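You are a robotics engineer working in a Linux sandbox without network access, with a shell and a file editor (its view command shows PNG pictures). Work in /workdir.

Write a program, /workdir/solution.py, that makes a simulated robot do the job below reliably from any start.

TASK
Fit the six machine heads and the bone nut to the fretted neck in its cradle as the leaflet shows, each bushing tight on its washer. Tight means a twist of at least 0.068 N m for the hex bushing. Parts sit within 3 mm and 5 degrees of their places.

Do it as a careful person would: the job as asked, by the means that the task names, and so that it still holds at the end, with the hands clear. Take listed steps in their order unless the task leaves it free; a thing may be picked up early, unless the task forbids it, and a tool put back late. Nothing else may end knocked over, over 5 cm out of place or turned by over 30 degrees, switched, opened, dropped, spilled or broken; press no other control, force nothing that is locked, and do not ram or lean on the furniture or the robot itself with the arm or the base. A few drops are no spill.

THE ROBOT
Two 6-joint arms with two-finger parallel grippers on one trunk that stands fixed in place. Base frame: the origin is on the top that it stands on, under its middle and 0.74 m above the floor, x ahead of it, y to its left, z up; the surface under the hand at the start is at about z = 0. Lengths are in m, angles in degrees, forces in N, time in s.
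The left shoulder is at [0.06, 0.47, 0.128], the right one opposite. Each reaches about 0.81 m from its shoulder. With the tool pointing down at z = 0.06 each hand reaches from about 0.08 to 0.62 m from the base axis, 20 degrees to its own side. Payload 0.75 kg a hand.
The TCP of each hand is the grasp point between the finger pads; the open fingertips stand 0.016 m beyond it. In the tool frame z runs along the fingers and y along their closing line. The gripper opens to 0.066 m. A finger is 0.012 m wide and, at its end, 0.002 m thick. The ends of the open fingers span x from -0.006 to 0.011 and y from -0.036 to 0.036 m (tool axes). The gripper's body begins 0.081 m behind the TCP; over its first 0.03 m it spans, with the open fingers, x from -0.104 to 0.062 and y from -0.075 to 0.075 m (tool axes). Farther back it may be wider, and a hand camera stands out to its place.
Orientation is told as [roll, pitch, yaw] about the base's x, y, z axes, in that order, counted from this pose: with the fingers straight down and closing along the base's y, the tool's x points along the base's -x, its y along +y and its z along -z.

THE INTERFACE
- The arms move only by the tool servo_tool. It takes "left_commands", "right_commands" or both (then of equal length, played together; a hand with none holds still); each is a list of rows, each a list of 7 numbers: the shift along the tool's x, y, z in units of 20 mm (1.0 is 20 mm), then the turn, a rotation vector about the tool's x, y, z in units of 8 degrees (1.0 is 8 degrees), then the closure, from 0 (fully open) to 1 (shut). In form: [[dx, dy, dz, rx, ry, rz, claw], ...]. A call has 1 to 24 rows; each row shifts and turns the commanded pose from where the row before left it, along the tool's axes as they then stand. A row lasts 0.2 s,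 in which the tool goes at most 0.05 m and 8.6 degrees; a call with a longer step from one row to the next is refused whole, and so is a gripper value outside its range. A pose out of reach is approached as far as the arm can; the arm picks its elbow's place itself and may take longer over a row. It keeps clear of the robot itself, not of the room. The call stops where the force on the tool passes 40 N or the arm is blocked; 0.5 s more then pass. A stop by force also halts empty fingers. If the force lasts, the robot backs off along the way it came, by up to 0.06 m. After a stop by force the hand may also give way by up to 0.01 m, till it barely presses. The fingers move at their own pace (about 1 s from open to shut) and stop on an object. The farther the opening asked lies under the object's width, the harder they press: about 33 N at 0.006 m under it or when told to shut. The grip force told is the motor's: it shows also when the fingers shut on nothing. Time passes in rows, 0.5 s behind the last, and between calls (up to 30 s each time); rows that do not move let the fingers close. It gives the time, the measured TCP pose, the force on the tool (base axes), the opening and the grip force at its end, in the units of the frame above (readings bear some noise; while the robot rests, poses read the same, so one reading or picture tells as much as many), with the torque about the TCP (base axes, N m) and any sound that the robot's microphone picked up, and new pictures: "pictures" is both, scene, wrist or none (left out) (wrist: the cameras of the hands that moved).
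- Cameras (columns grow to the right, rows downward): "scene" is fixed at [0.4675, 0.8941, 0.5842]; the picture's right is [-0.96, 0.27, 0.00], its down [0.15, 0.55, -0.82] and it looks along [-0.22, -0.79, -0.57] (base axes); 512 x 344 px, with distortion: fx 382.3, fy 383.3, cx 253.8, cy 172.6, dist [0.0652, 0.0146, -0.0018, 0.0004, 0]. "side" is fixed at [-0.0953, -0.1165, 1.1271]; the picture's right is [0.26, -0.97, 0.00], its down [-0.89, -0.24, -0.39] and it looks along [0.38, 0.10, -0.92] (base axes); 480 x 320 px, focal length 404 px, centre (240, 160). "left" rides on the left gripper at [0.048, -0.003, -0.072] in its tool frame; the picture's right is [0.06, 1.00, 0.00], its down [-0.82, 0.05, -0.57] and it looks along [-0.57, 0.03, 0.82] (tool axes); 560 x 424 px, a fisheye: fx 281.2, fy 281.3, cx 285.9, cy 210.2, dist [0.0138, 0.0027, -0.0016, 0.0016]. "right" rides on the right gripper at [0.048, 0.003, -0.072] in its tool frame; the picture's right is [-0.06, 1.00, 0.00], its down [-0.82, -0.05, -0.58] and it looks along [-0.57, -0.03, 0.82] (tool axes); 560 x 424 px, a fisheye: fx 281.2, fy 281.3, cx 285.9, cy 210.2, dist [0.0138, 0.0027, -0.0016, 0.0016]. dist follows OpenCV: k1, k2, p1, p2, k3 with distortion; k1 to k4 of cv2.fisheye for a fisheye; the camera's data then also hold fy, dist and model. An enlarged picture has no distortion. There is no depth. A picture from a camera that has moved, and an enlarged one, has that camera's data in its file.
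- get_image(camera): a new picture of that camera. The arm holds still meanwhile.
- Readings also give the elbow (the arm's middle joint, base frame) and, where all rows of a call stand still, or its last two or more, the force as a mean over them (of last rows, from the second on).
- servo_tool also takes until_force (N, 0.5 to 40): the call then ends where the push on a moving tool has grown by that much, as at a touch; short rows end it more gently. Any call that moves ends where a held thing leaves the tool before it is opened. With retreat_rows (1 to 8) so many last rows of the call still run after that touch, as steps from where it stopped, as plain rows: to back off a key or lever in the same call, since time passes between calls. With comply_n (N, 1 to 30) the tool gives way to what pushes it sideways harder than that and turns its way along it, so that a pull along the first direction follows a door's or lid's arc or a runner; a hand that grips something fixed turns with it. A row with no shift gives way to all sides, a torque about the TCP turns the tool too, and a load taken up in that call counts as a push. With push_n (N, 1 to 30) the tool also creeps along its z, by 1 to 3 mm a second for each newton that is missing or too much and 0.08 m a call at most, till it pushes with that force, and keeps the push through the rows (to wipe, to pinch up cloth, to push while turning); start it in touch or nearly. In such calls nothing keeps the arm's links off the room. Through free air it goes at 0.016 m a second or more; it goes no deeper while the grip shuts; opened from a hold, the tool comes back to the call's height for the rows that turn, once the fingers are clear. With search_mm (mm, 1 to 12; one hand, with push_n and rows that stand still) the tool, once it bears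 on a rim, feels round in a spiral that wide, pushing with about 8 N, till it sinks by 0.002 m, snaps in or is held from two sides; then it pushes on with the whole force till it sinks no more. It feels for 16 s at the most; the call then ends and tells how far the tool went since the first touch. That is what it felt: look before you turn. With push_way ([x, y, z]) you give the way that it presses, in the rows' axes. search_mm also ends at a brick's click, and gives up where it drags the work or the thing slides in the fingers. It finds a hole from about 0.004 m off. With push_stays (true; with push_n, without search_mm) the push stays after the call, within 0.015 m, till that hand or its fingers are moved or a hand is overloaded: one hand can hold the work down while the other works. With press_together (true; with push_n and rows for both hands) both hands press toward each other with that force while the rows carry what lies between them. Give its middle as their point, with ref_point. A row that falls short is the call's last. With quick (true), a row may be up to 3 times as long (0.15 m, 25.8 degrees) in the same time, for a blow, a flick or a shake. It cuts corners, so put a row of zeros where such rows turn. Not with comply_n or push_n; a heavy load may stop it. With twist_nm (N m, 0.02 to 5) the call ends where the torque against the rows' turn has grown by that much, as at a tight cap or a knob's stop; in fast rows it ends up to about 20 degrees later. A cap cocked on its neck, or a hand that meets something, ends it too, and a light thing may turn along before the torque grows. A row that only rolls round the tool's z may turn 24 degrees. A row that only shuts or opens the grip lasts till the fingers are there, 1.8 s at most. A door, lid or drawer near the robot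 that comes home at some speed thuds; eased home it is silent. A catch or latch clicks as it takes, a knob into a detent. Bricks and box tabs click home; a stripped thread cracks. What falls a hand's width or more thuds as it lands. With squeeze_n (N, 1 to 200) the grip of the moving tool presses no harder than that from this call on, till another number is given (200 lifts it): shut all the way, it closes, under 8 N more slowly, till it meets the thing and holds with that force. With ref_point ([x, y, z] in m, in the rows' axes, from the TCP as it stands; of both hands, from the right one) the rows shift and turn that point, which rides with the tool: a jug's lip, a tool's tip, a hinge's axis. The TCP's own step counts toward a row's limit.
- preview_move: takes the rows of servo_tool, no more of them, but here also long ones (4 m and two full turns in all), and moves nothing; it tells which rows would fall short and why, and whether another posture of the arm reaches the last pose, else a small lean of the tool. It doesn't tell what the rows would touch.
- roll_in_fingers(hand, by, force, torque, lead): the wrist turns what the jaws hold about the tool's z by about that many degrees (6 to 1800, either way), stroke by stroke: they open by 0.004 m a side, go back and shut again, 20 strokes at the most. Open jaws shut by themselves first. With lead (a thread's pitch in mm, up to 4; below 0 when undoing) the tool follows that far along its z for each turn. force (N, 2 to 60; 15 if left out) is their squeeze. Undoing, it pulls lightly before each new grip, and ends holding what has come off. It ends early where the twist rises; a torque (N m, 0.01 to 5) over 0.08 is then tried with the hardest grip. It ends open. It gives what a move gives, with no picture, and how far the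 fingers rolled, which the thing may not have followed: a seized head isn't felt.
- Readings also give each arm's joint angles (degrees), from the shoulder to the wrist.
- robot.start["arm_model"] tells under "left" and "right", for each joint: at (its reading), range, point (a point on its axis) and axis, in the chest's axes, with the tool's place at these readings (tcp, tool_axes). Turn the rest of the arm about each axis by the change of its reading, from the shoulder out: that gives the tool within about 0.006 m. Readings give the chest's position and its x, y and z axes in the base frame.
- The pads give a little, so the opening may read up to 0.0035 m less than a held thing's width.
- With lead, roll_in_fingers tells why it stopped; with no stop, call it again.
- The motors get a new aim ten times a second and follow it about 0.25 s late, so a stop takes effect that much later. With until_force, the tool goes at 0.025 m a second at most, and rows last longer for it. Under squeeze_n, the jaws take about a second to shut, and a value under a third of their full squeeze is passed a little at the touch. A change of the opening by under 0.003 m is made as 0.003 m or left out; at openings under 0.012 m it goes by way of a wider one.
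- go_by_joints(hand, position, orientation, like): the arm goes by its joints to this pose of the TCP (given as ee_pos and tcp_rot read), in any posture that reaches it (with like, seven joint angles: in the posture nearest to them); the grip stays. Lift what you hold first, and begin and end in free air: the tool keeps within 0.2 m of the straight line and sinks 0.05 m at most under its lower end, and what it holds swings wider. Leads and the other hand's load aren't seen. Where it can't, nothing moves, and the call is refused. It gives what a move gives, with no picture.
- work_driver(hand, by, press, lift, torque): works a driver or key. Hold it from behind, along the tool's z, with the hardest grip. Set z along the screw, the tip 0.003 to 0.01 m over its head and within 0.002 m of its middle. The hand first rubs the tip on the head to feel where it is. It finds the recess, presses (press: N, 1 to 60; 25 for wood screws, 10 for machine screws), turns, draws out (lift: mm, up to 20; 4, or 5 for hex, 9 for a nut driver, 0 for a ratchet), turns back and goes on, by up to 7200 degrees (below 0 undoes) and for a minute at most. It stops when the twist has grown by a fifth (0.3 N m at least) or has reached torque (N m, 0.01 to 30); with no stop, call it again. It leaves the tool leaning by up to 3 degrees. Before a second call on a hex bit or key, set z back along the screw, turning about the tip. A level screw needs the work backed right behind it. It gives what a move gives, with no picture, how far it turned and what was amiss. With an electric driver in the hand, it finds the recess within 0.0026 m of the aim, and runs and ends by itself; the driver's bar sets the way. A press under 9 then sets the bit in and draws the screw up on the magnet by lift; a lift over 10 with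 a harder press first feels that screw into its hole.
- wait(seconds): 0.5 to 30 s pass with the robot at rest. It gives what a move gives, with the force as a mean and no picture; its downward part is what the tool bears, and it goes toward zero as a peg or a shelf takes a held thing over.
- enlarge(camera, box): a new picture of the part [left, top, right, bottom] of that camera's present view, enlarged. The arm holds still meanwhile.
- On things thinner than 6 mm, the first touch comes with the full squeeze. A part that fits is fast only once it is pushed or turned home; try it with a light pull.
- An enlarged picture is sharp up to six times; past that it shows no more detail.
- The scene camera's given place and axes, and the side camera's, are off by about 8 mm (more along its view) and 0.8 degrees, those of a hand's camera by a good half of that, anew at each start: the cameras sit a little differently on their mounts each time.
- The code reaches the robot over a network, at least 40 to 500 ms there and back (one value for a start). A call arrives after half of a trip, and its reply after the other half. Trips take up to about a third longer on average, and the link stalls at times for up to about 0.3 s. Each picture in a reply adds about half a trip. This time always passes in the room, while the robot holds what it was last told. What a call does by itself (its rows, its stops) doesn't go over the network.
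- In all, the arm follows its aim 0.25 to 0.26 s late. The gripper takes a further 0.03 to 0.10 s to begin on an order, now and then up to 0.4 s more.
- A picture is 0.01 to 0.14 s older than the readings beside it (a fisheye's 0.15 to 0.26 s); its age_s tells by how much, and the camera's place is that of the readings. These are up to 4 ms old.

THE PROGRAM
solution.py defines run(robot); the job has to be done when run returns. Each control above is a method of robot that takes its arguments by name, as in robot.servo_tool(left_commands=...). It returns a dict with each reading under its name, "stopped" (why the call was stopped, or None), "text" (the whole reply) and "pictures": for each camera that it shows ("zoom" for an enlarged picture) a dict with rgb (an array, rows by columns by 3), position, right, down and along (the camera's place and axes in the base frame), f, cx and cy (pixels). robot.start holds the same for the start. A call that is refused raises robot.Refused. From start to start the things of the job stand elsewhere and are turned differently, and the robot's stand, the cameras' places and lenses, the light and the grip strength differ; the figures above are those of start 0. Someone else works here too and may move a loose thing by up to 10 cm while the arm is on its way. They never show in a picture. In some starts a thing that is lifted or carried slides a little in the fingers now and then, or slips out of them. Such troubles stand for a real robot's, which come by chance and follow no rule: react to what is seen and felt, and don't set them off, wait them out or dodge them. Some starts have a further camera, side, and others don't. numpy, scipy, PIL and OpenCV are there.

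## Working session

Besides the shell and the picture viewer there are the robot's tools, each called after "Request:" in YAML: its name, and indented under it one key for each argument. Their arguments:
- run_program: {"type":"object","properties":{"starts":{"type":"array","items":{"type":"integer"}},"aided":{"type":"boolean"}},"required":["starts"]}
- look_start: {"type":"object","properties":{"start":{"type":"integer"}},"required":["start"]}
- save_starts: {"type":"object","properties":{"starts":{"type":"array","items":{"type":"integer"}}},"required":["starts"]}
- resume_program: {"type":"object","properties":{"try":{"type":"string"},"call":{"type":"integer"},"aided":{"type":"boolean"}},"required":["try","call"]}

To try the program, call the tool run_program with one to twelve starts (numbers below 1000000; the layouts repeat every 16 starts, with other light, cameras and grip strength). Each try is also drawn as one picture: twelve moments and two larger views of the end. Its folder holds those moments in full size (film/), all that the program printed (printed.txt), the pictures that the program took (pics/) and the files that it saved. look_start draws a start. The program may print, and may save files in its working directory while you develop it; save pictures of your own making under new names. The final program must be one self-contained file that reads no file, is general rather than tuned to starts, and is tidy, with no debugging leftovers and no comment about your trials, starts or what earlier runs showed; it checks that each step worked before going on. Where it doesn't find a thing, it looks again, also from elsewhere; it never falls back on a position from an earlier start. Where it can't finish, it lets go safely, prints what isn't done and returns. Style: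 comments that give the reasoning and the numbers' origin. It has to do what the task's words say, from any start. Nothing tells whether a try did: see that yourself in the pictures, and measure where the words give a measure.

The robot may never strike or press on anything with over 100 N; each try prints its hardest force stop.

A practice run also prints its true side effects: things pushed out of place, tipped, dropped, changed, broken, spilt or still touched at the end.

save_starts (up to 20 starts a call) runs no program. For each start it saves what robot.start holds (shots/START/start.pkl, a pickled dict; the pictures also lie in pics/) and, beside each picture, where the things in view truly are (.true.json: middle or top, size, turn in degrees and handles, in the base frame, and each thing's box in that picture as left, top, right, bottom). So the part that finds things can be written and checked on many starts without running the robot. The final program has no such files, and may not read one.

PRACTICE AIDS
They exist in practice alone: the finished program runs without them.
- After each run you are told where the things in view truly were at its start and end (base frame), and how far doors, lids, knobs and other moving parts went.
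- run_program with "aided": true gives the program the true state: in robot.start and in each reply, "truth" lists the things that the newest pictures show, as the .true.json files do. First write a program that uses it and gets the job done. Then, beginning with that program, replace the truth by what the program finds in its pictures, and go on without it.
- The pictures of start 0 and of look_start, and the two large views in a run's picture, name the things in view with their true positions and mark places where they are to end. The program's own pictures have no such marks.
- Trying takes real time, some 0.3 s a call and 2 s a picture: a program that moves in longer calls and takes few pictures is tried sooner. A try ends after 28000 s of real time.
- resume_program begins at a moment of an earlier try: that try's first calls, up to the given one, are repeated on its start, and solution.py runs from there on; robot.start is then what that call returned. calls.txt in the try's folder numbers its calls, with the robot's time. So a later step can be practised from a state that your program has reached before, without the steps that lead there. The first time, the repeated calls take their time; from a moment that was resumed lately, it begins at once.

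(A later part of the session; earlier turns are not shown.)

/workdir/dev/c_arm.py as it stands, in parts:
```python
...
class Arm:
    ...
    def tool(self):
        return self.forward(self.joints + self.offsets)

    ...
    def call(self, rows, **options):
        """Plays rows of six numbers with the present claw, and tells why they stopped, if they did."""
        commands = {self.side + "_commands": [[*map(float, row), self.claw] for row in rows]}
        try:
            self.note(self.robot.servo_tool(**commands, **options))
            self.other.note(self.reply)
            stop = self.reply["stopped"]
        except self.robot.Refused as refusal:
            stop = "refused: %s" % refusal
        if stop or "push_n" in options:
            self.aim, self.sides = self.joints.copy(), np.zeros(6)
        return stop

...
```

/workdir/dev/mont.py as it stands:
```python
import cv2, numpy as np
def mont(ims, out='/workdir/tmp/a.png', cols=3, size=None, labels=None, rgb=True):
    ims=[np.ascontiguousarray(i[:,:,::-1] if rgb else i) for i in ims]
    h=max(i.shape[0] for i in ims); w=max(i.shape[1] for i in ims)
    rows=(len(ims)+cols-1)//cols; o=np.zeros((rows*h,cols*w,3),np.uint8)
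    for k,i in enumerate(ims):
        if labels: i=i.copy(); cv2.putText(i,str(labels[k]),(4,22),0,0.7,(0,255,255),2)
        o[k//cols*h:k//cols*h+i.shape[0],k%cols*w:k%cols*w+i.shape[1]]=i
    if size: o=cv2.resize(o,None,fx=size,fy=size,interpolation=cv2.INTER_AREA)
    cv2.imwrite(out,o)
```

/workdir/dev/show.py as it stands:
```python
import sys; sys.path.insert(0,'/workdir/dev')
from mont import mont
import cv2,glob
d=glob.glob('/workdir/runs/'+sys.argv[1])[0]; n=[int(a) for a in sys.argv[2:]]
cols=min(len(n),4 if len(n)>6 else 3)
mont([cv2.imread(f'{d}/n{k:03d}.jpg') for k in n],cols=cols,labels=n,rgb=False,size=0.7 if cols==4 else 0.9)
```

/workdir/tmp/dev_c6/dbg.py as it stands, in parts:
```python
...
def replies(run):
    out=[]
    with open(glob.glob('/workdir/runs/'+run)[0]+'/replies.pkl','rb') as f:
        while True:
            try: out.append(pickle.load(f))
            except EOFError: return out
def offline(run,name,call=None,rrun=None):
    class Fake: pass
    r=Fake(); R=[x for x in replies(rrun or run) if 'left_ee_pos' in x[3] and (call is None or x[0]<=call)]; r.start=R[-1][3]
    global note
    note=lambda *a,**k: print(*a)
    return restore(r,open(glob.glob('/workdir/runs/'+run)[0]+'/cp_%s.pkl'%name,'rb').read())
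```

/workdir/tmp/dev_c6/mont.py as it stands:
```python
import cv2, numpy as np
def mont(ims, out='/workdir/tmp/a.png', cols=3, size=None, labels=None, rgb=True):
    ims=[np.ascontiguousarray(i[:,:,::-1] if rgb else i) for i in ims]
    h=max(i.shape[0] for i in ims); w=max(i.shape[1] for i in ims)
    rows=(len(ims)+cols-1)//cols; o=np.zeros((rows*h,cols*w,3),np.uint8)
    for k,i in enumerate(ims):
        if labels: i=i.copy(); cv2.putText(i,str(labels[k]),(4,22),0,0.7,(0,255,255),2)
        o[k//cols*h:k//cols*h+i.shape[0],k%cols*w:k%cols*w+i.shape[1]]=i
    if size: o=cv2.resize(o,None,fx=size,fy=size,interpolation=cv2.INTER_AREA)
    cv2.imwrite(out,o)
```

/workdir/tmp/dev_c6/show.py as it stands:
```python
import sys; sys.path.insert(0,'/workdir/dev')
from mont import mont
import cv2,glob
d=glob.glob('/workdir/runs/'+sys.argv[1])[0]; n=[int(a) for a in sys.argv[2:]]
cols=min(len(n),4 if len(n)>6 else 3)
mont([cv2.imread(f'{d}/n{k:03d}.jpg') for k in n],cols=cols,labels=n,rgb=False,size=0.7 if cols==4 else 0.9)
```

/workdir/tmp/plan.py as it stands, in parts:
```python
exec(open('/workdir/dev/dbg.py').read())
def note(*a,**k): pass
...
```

View /workdir/tmp/a.png

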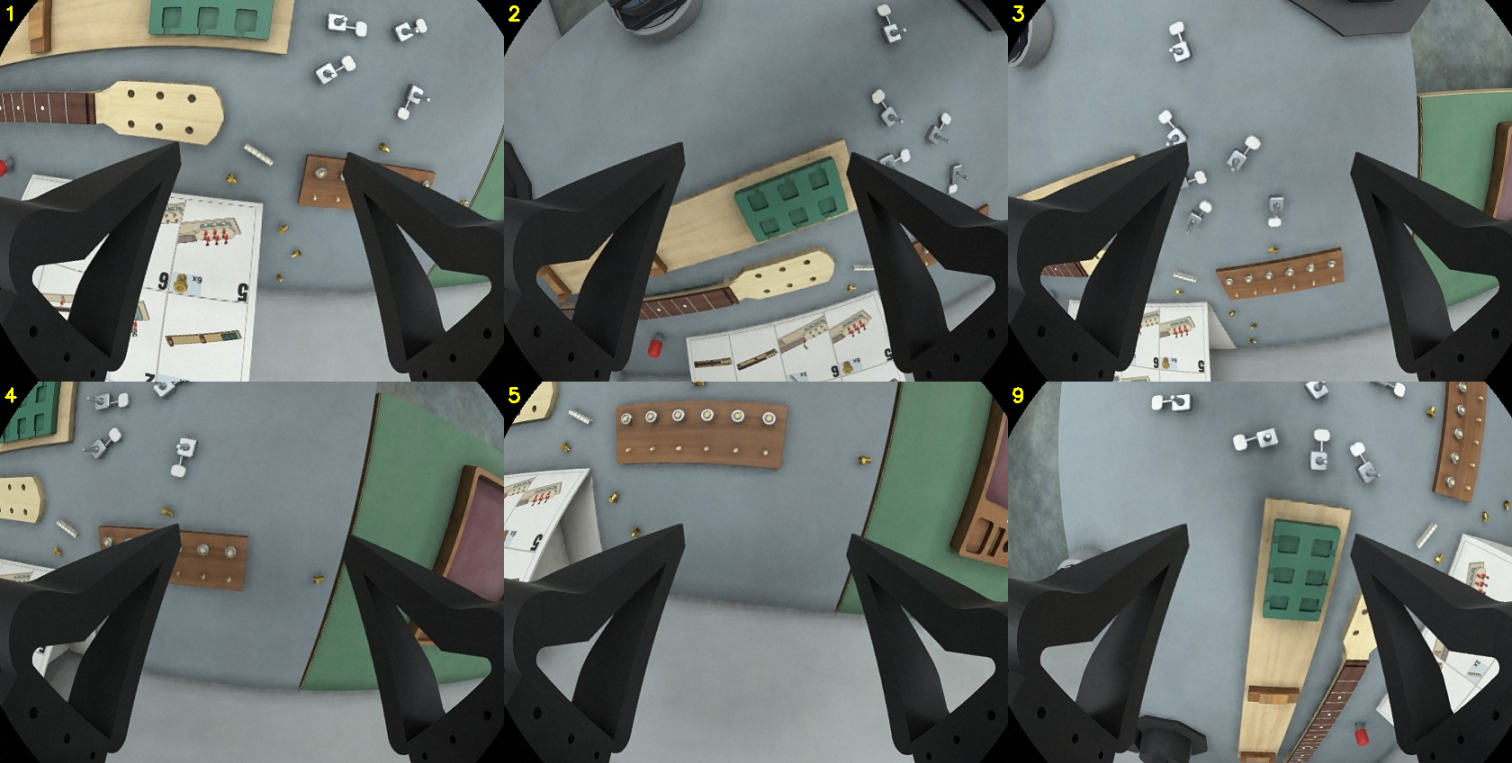

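```bash
cd /workdir; cat > tmp/rt.py <<'E'
import sys,os,re
for run in sys.argv[1:]:
    d='/workdir/runs/'+run; last=None; out=[]
    for l in open(d+'/log.txt'):
        if 'CHECKPOINT' in l:
            c,t=map(float,l[1:].split(']')[0].split()); k=l.split()[-1]; m=os.path.getmtime(f'{d}/cp_{k}.pkl')
            if last: out.append('%s: %ds/%dc/%dr'%(k,t-last[1],c-last[0],m-last[2]))
            else: out.append('%s: %ds/%dc/%dr'%(k,t,c,m-os.path.getmtime(d+'/n001.jpg')))
            last=(c,t,m)
    print(run,'  '.join(out))
E
python3 tmp/rt.py 027_start19 027_start23 027_start16; nproc; uptime; ps aux --sort=-%cpu | head -5 | cut -c1-200; grep -h "large nest" runs/02[456]_*/log.txt runs/027_start{16,19,23}/log.txt | awk '{print $5"/"$6}' | tr '\n' ' '
```

```text
027_start19 0: 134s/76c/196r  1: 49s/39c/67r  2: 45s/33c/73r  3: 38s/31c/66r  4: 39s/30c/61r  5: 39s/31c/59r  6: 40s/29c/55r  7: 69s/58c/113r  8: 32s/28c/65r  9: 32s/26c/60r  10: 36s/31c/73r  11: 45s/36c/85r  12: 41s/31c/84r  13: 30s/26c/79r  14: 227s/139c/509r  15: 880s/631c/1868r  16: 203s/125c/390r  17: 156s/91c/352r  18: 221s/143c/425r  19: 281s/190c/489r  20: 365s/288c/641r
027_start23 0: 132s/77c/197r  1: 34s/25c/48r  2: 46s/37c/77r  3: 33s/24c/50r  4: 32s/27c/56r  5: 41s/30c/60r  6: 52s/46c/82r  7: 79s/71c/146r  8: 35s/31c/67r  9: 43s/34c/89r  10: 43s/34c/81r  11: 31s/25c/67r  12: 41s/34c/89r  13: 36s/30c/65r  14: 159s/95c/399r  15: 237s/154c/601r  16: 182s/110c/392r  17: 603s/434c/1275r  18: 161s/95c/350r  19: 145s/84c/323r  20: 84s/67c/113r
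027_start16 0: 135s/75c/193r  1: 45s/31c/63r  2: 34s/27c/52r  3: 32s/25c/53r  4: 149s/89c/227r  5: 135s/80c/222r
2
 10:46:39 up  6:19,  0 users,  load average: 0.04, 0.01, 0.00
USER       PID %CPU %MEM    VSZ   RSS TTY      STAT START   TIME COMMAND
root         1  0.3  0.3  65984 13804 ?        S<Ll 04:27   1:29 /process_api --firecracker-init --addr 0.0.0.0:2024 --max-ws-buffer-size 32768 --block-local-connections --log-vsock-port 5002 --contro
root      5401  0.2  0.0      0     0 ?        I    08:23   0:23 [kdamond.0]
root      6133  0.0  0.0      0     0 ?        I    08:57   0:01 [kworker/0:1-virtio_vsock]
0.70/0.82 0.56/0.97 0.57/0.82 0.69/0.83 0.55/0.80 0.68/0.94 0.70/0.82 0.56/0.97 0.57/0.82 0.69/0.81 0.55/0.80 0.68/0.92 0.71/0.85 0.65/0.81 0.60/0.86 
```

```bash
cd /workdir; sed -n '/CHECKPOINT 13/,/^\[906 /p' runs/027_start19/log.txt | grep -v " see \|STOPPED\|in hand" | cut -c1-190 | head -75
```

```text
[505 669] CHECKPOINT 13
[505 669] plan bushing [684.29 382.8    6.2 ] cost 6.87 via left grip 1008
[515 686] descend [ 0.1 -4.2  6.7] [-0.8 -3.1  3.7] [0.2 0.5 2. ] -> [ 0.44 -0.45  0.32] 0.09
[516 687] gripped 12.70 32.80
[527 705] descend [1.5 0.5 8. ] [0.9 1.3 5.1] [0.9 1.2 3.9] -> [0.57 1.62 1.27] 0.44
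[529 708] plan bushing [290.67 213.16   4.94] cost 1.50 direct left grip 613
[531 712] MISHAP a bushing has been moved
[532 714] plan bushing [289.99 213.32   5.91] cost 3.51 via left grip 618
[541 728] descend [0.5 2.1 4.7] [-0.6  1.9  3.5] [-0.1 -1.7  3.3] -> [-0.41 -0.25 -0.31] 0.37
[542 729] gripped 10.40 32.90
[550 742] descend [0.2 1.7 5.4] [0.2 1.7 5.4] [ 1.7 -0.3  3.5] -> [0.97 0.68 0.84] 0.04
[552 746] plan bushing [288.67 214.23   4.94] cost 1.00 direct left grip 608
[558 754] descend [-1.2  0.5  7.1] [ 0.2 -0.   4.1] [-2.   0.5  2.1] -> [-0.05  0.06  0.61] 0.45
[559 755] gripped 10.10 32.40
[572 776] descend [1.  1.2 5.5] [1.  0.5 3.7] -> [-0.27 -0.33  1.91] 1.13
[577 781] sink 10.45 [-0.1 -0.4 10.8  1.5] [-0.5  0.   7.   0.6] [-0.5  0.7  4.   0.7] [-0.3  0.3  1.3  0.9] [-0.4  0.2 -0.5  0.9]
[578 781] sunk 10.98 [ 0.06 -0.15 -0.66] 1.58
[583 790] ON POST bushing 0.94 [ 0.03  0.16 22.16] [ 0.04 -0.39 46.07] #158
[589 799] descend [0.4 0.3 6.3] [1.7 0.8 5.3] [1.3 0.7 5.2] -> [-0.53  0.36  0.61] 0.53
[591 804] stroke 280.28 9.10 0.02 [ 2.1 -6.   9.1] [-0.33  0.39 -0.29] [-0.27 -0.3  -1.29]
[600 819] stroke 299.52 9.10 0.06 [-1.6  4.6 -0.6] [-0.12  0.22 -0.43] [-0.18 -0.65 -0.7 ]
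[606 832] stroke 299.95 9.10 0.03 [-2.9  3.7 -0.3] [0.21 0.6  0.22] [ 0.2  -0.12  0.33]
[612 843] stroke 299.55 9.10 -0.01 [ 1.5 -2.8  4. ] [-0.05 -0.3   0.45] [ 0.64 -0.93  0.16]
[616 854] stroke 299.86 9.10 0.04 [-0.4 -1.5  2.1] [-0.4 -0.1  0.6] [ 0.35 -0.84 -0.2 ]
[620 864] stroke 299.46 9.10 0.06 [-3.5  5.4 -0.3] [-0.71  0.16  0.29] [ 0.43 -0.62 -0.21]
[624 873] stroke 299.81 9.10 0.02 [ 0.2 -3.5  0.9] [ 0.05 -0.18 -0.62] [ 0.26 -0.07 -0.8 ]
[633 886] stroke 98.26 9.10 -0.07 [ 1.6 -3.2  1.3] [0.01 0.23 0.58] [-0.59  0.1   0.18]
[639 892]   twists [0.13 0.11 0.12 0.15 0.15 0.14] 9.10
[644 896] ON POST bushing 0.93 [ 0.01 -0.13 16.05] [-0.38 -0.55 11.9 ] #160
[644 896] CHECKPOINT 14
[644 896] plan bushing [606.31 288.5    6.82] cost 0.52 direct left grip 613
[651 910] descend [-1.6 -3.7  2.7] [ 0.5 -0.1  4. ] [ 0.7 -0.4  4. ] -> [ 0.17 -0.49 -0.38] 0.13
[652 911] gripped 10.40 32.90
[662 928] descend [2.5 0.8 3.6] -> [ 0.54 -0.41  1.98] 0.44
[667 933] sink 10.45 [ 0.6 -1.1 12.6  0. ] [0.2 0.1 7.  0. ] [-0.   0.1  5.7  1.7] [-0.4  0.7  3.3  2.3] [ 0.  -0.8 -0.2  1.8]
[668 933] sunk 10.66 [ 0.41 -0.71 -0.25] 0.42
[674 944] ON POST bushing 0.89 [ 0.04 -0.4  24.27] [ 0.71 -0.11 30.77] #167
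[682 957] descend [ 1.5 -1.2  7.3] [1.3 1.6 5.9] [ 1.5 -0.   5.5] -> [-0.96  0.54 -0.44] 0.68
[685 964] stroke 320.64 9.10 0.02 [-1.8  2.9  0.6] [ 0.1   0.46 -0.46] [-0.4  -0.04 -1.05]
[691 977] stroke 299.52 9.10 -0.03 [0.3 0.6 2. ] [-0.25  0.52 -0.05] [ 0.88 -0.69 -0.66]
[695 988] stroke 300.07 9.10 0.00 [-2.4  4.2  0.6] [-0.63  0.01 -0.52] [ 0.23 -0.27 -1.03]
[705 1005] stroke 299.55 9.10 0.02 [-0.8  0.3  6.4] [-0.02 -0.32  0.11] [ 0.18 -0.41 -0.68]
[714 1021] stroke 300.03 9.10 0.02 [-2.9  5.2 -0.2] [-0.34 -0.82  0.07] [ 0.95 -1.06 -0.25]
[723 1036] stroke 300.05 9.10 -0.03 [ 3.7 -7.2  9.5] [-0.37 -1.08  1.21] [ 0.83 -1.15  0.49]
[729 1049] stroke 299.23 9.10 0.03 [ 0.2 -1.4  2.8] [ 0.2  -0.05  0.34] [ 0.07 -0.16 -0.28]
[733 1056] stroke 54.34 9.10 -0.08 [ 0.2 -1.1  1. ] [ 0.03 -0.2   0.26] [-0.11 -0.27  0.38]
[742 1064]   twists [0.06 0.13 0.08 0.12 0.14 0.1  0.13 0.12 0.2 ] 9.10
[747 1070] ON POST bushing 0.94 [-0.07 -0.14 17.11] [-0.25  0.11 51.03] #169
[755 1082] descend [-0.6  0.4  3.2] [-0.8  0.1  3.1] [-0.7 -0.1  3.2] -> [ 0.38 -0.44  0.26] 0.16
[757 1084] stroke 4.45 9.10 -0.10 [-0.3  2.5 -0.4] [ 0.11 -0.65  0.35] [ 0.19 -0.57  0.35]
[762 1088]   twists [0.09 0.12 0.15 0.14 0.18] 9.10
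[767 1095] ON POST bushing 0.95 [-0.12 -0.09 16.92] [ 0.08  0.15 35.89] #171
[773 1105] descend [-2.5  0.4  3.9] [0.6 1.1 4. ] [ 1.4 -0.9  6.7] -> [ 0.28 -0.21 -0.06] 0.15
[775 1107] stroke 3.82 9.10 -0.16 [ 2.7 -4.2  2.8] [ 0.19 -0.51  0.05] [ 0.14 -0.71  0.05]
[779 1111]   twists [0.01 0.15 0.19 0.18] 9.40
[784 1119] ON POST bushing 0.95 [ 0.4   0.02 17.68] [-0.35  0.78 26.86] #173
[791 1130] descend [-1.1  0.5  4.4] [-0.5 -0.3  3.5] [-0.5 -0.2  3.5] -> [-0.49 -0.27  0.35] 0.25
[793 1132] stroke 4.29 9.10 -0.14 [ 0.9 -2.1 -0.1] [-0.19 -0.47  0.15] [-0.37 -0.8   0.17]
[797 1135]   twists [0.05 0.12 0.17 0.19] 9.10
[802 1143] ON POST bushing 0.94 [-0.   -0.16 17.09] [ 0.07 -0.15 16.97] #175
[813 1157] descend [-2.1  0.3  0.5] [2.2 1.5 4. ] [ 0.2 -0.1  4.1] -> [-0.29  0.28 -0.67] 0.25
[816 1160] stroke 2.86 9.10 -0.03 [ 1.5 -1.9 -0.2] [-0.05  0.1   0.82] [0.14 0.64 0.83]
[819 1163]   twists [0.16 0.24 0.26] 9.40
[821 1165] MISHAP a bushing does not come tight
[825 1171] ON POST bushing 0.94 [-0.03  0.02 16.88] [ 0.12 -0.15 15.1 ] #177
[831 1181] descend [-2.9 -1.2  6.6] [2.  1.2 5.9] [0.4 0.7 4.1] -> [0.17 0.47 0.04] 0.08
[833 1184] stroke 3.02 9.40 -0.08 [ 2.4 -4.7  2.2] [0.28 0.37 0.04] [ 0.2   0.14 -0.17]
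[837 1187]   twists [0.13 0.1  0.15 0.21] 9.40
[842 1194] ON POST bushing 0.91 [-0.08 -0.25 17.3 ] [-0.98  0.86  6.03] #179
[848 1204] descend [-1.5 -0.1  3.1] [1.3 1.7 4.7] [ 0.2 -0.1  4.8] -> [ 0.21 -0.01  0.58] 0.43
[850 1206] stroke 2.45 9.10 -0.10 [ 2.4 -4.3  1.7] [-0.13 -0.17  0.09] [-0.29 -0.33  0.08]
[853 1209]   twists [0.1  0.2  0.19] 9.40
[858 1216] ON POST bushing 0.93 [-0.02 -0.39 19.1 ] [-0.24  0.09  0.89] #181
[864 1226] descend [-2.4  0.2  4.4] [0.8 1.6 4. ] [ 1.6 -0.9  2.3] -> [0.61 0.69 0.13] 0.16
[866 1229] stroke 2.77 9.10 -0.07 [ 2.6 -5.4  3. ] [0.42 0.69 0.03] [ 0.7   1.06 -0.06]
```

```bash
cd /workdir; cat > tmp/t11.py <<'E'
exec(open('/workdir/dev/dbg.py').read())
run,a,b=sys.argv[1],int(sys.argv[2]),int(sys.argv[3]); side=sys.argv[4] if len(sys.argv)>4 else 'left'
job=offline(run,'0'); arm=getattr(job,side)
for n,name,k,r,aims in replies(run):
    if a<=n<=b and 'left_ee_pos' in r:
        arm.note(r); rows=k.get(side+'_commands',[])
        print(n,'t%.1f'%r['t'],len(rows),'rows q',arm.joints,'tcp',arm.tool[:3,3].round(1),'| aim before',aims[side=='right'][0],aims[side=='right'][1].astype(int),'F',arm.force.round())
E
python3 tmp/t11.py 027_start16 157 166; python3 dev/show.py 027_start16 64 65 66 67 68 70
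```

```text
159 t251.4 16 rows q [ -8.09 -25.62 150.16  -1.77  48.62  35.64] tcp [252.6 438.6  55.6] | aim before [-62.46  26.22  78.46  -2.01  74.03  58.36] [ 1  1  1  1 -1 -1] F [-2.  0. 10.]
161 t253.1 3 rows q [ -7.66 -17.28 146.37  -2.18  48.91  36.05] tcp [265.2 437.3  43.2] | aim before [ -7.94 -25.12 150.59   0.14  48.33  35.52] [ 1  1 -1  1  1 -1] F [ 0. -0.  1.]
162 t254.4 3 rows q [ -6.71 -16.38 147.3   -2.28  49.08  36.29] tcp [257.4 441.4  36.2] | aim before [ -7.61 -16.77 145.94  -0.12  49.41  35.7 ] [0 1 0 0 0 0] F [-3.  1.  0.]
163 t255.8 3 rows q [ -6.44 -16.15 146.86  -2.13  49.08  36.06] tcp [260.2 442.4  37.1] | aim before [ -6.68 -16.5  146.84  -0.31  49.18  35.8 ] [0 1 0 0 0 0] F [-3.  0.  0.]
164 t257.1 3 rows q [ -6.43 -15.3  146.64  -2.16  48.96  36.1 ] tcp [260.8 442.3  35. ] | aim before [ -6.3  -16.   146.34  -0.31  49.18  35.8 ] [0 1 0 0 0 0] F [-4.  1. -2.]
165 t258.2 1 rows q [ -6.41 -15.24 146.61  -2.27  48.99  36.3 ] tcp [260.8 442.1  34.9] | aim before [ -6.3  -15.06 146.03  -0.31  49.18  35.8 ] [0 1 0 0 0 0] F [-4.  1. -0.]
166 t259.3 1 rows q [ -6.41 -15.19 146.64  -2.27  48.91  36.3 ] tcp [260.8 442.1  34.6] | aim before [ -6.3  -15.06 146.03  -0.31  49.18  35.8 ] [0 1 0 0 0 0] F [-3. -0.  0.]
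```

View /workdir/tmp/a.png

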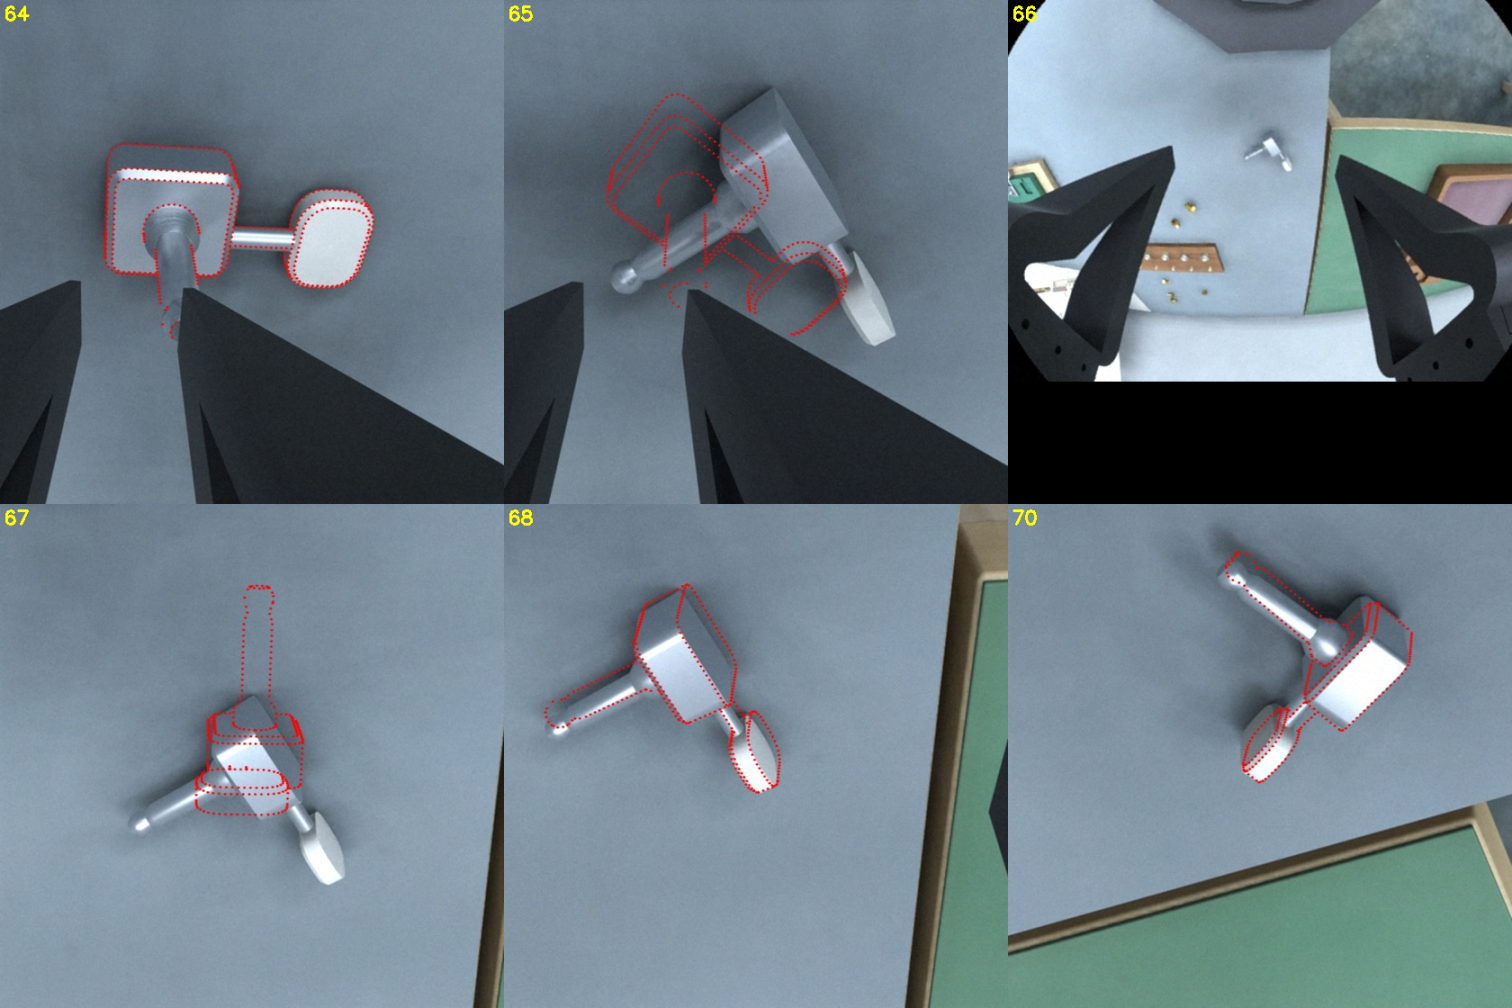

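```bash
cd /workdir; wc -l dev/*.py; ls runs | tail -20
```

```text
    81 dev/a_base.py
   344 dev/b_vision.py
   222 dev/c_arm.py
   142 dev/d_parts.py
    69 dev/dbg.py
    45 dev/e_calib.py
   186 dev/f_find.py
   126 dev/g_bench.py
    93 dev/h_plan.py
   269 dev/i_hands.py
   310 dev/j_job.py
    33 dev/kin.py
    10 dev/mont.py
     6 dev/show.py
     7 dev/sumry.py
   102 dev/y_note.py
  2045 total
023_start1
024_start1
024_start13
024_start2
025_start14
025_start15
025_start2
025_start3
025_start5
025_start6
026_start14
026_start15
026_start2
026_start3
026_start5
026_start6
027_start16
027_start19
027_start21
027_start23
```

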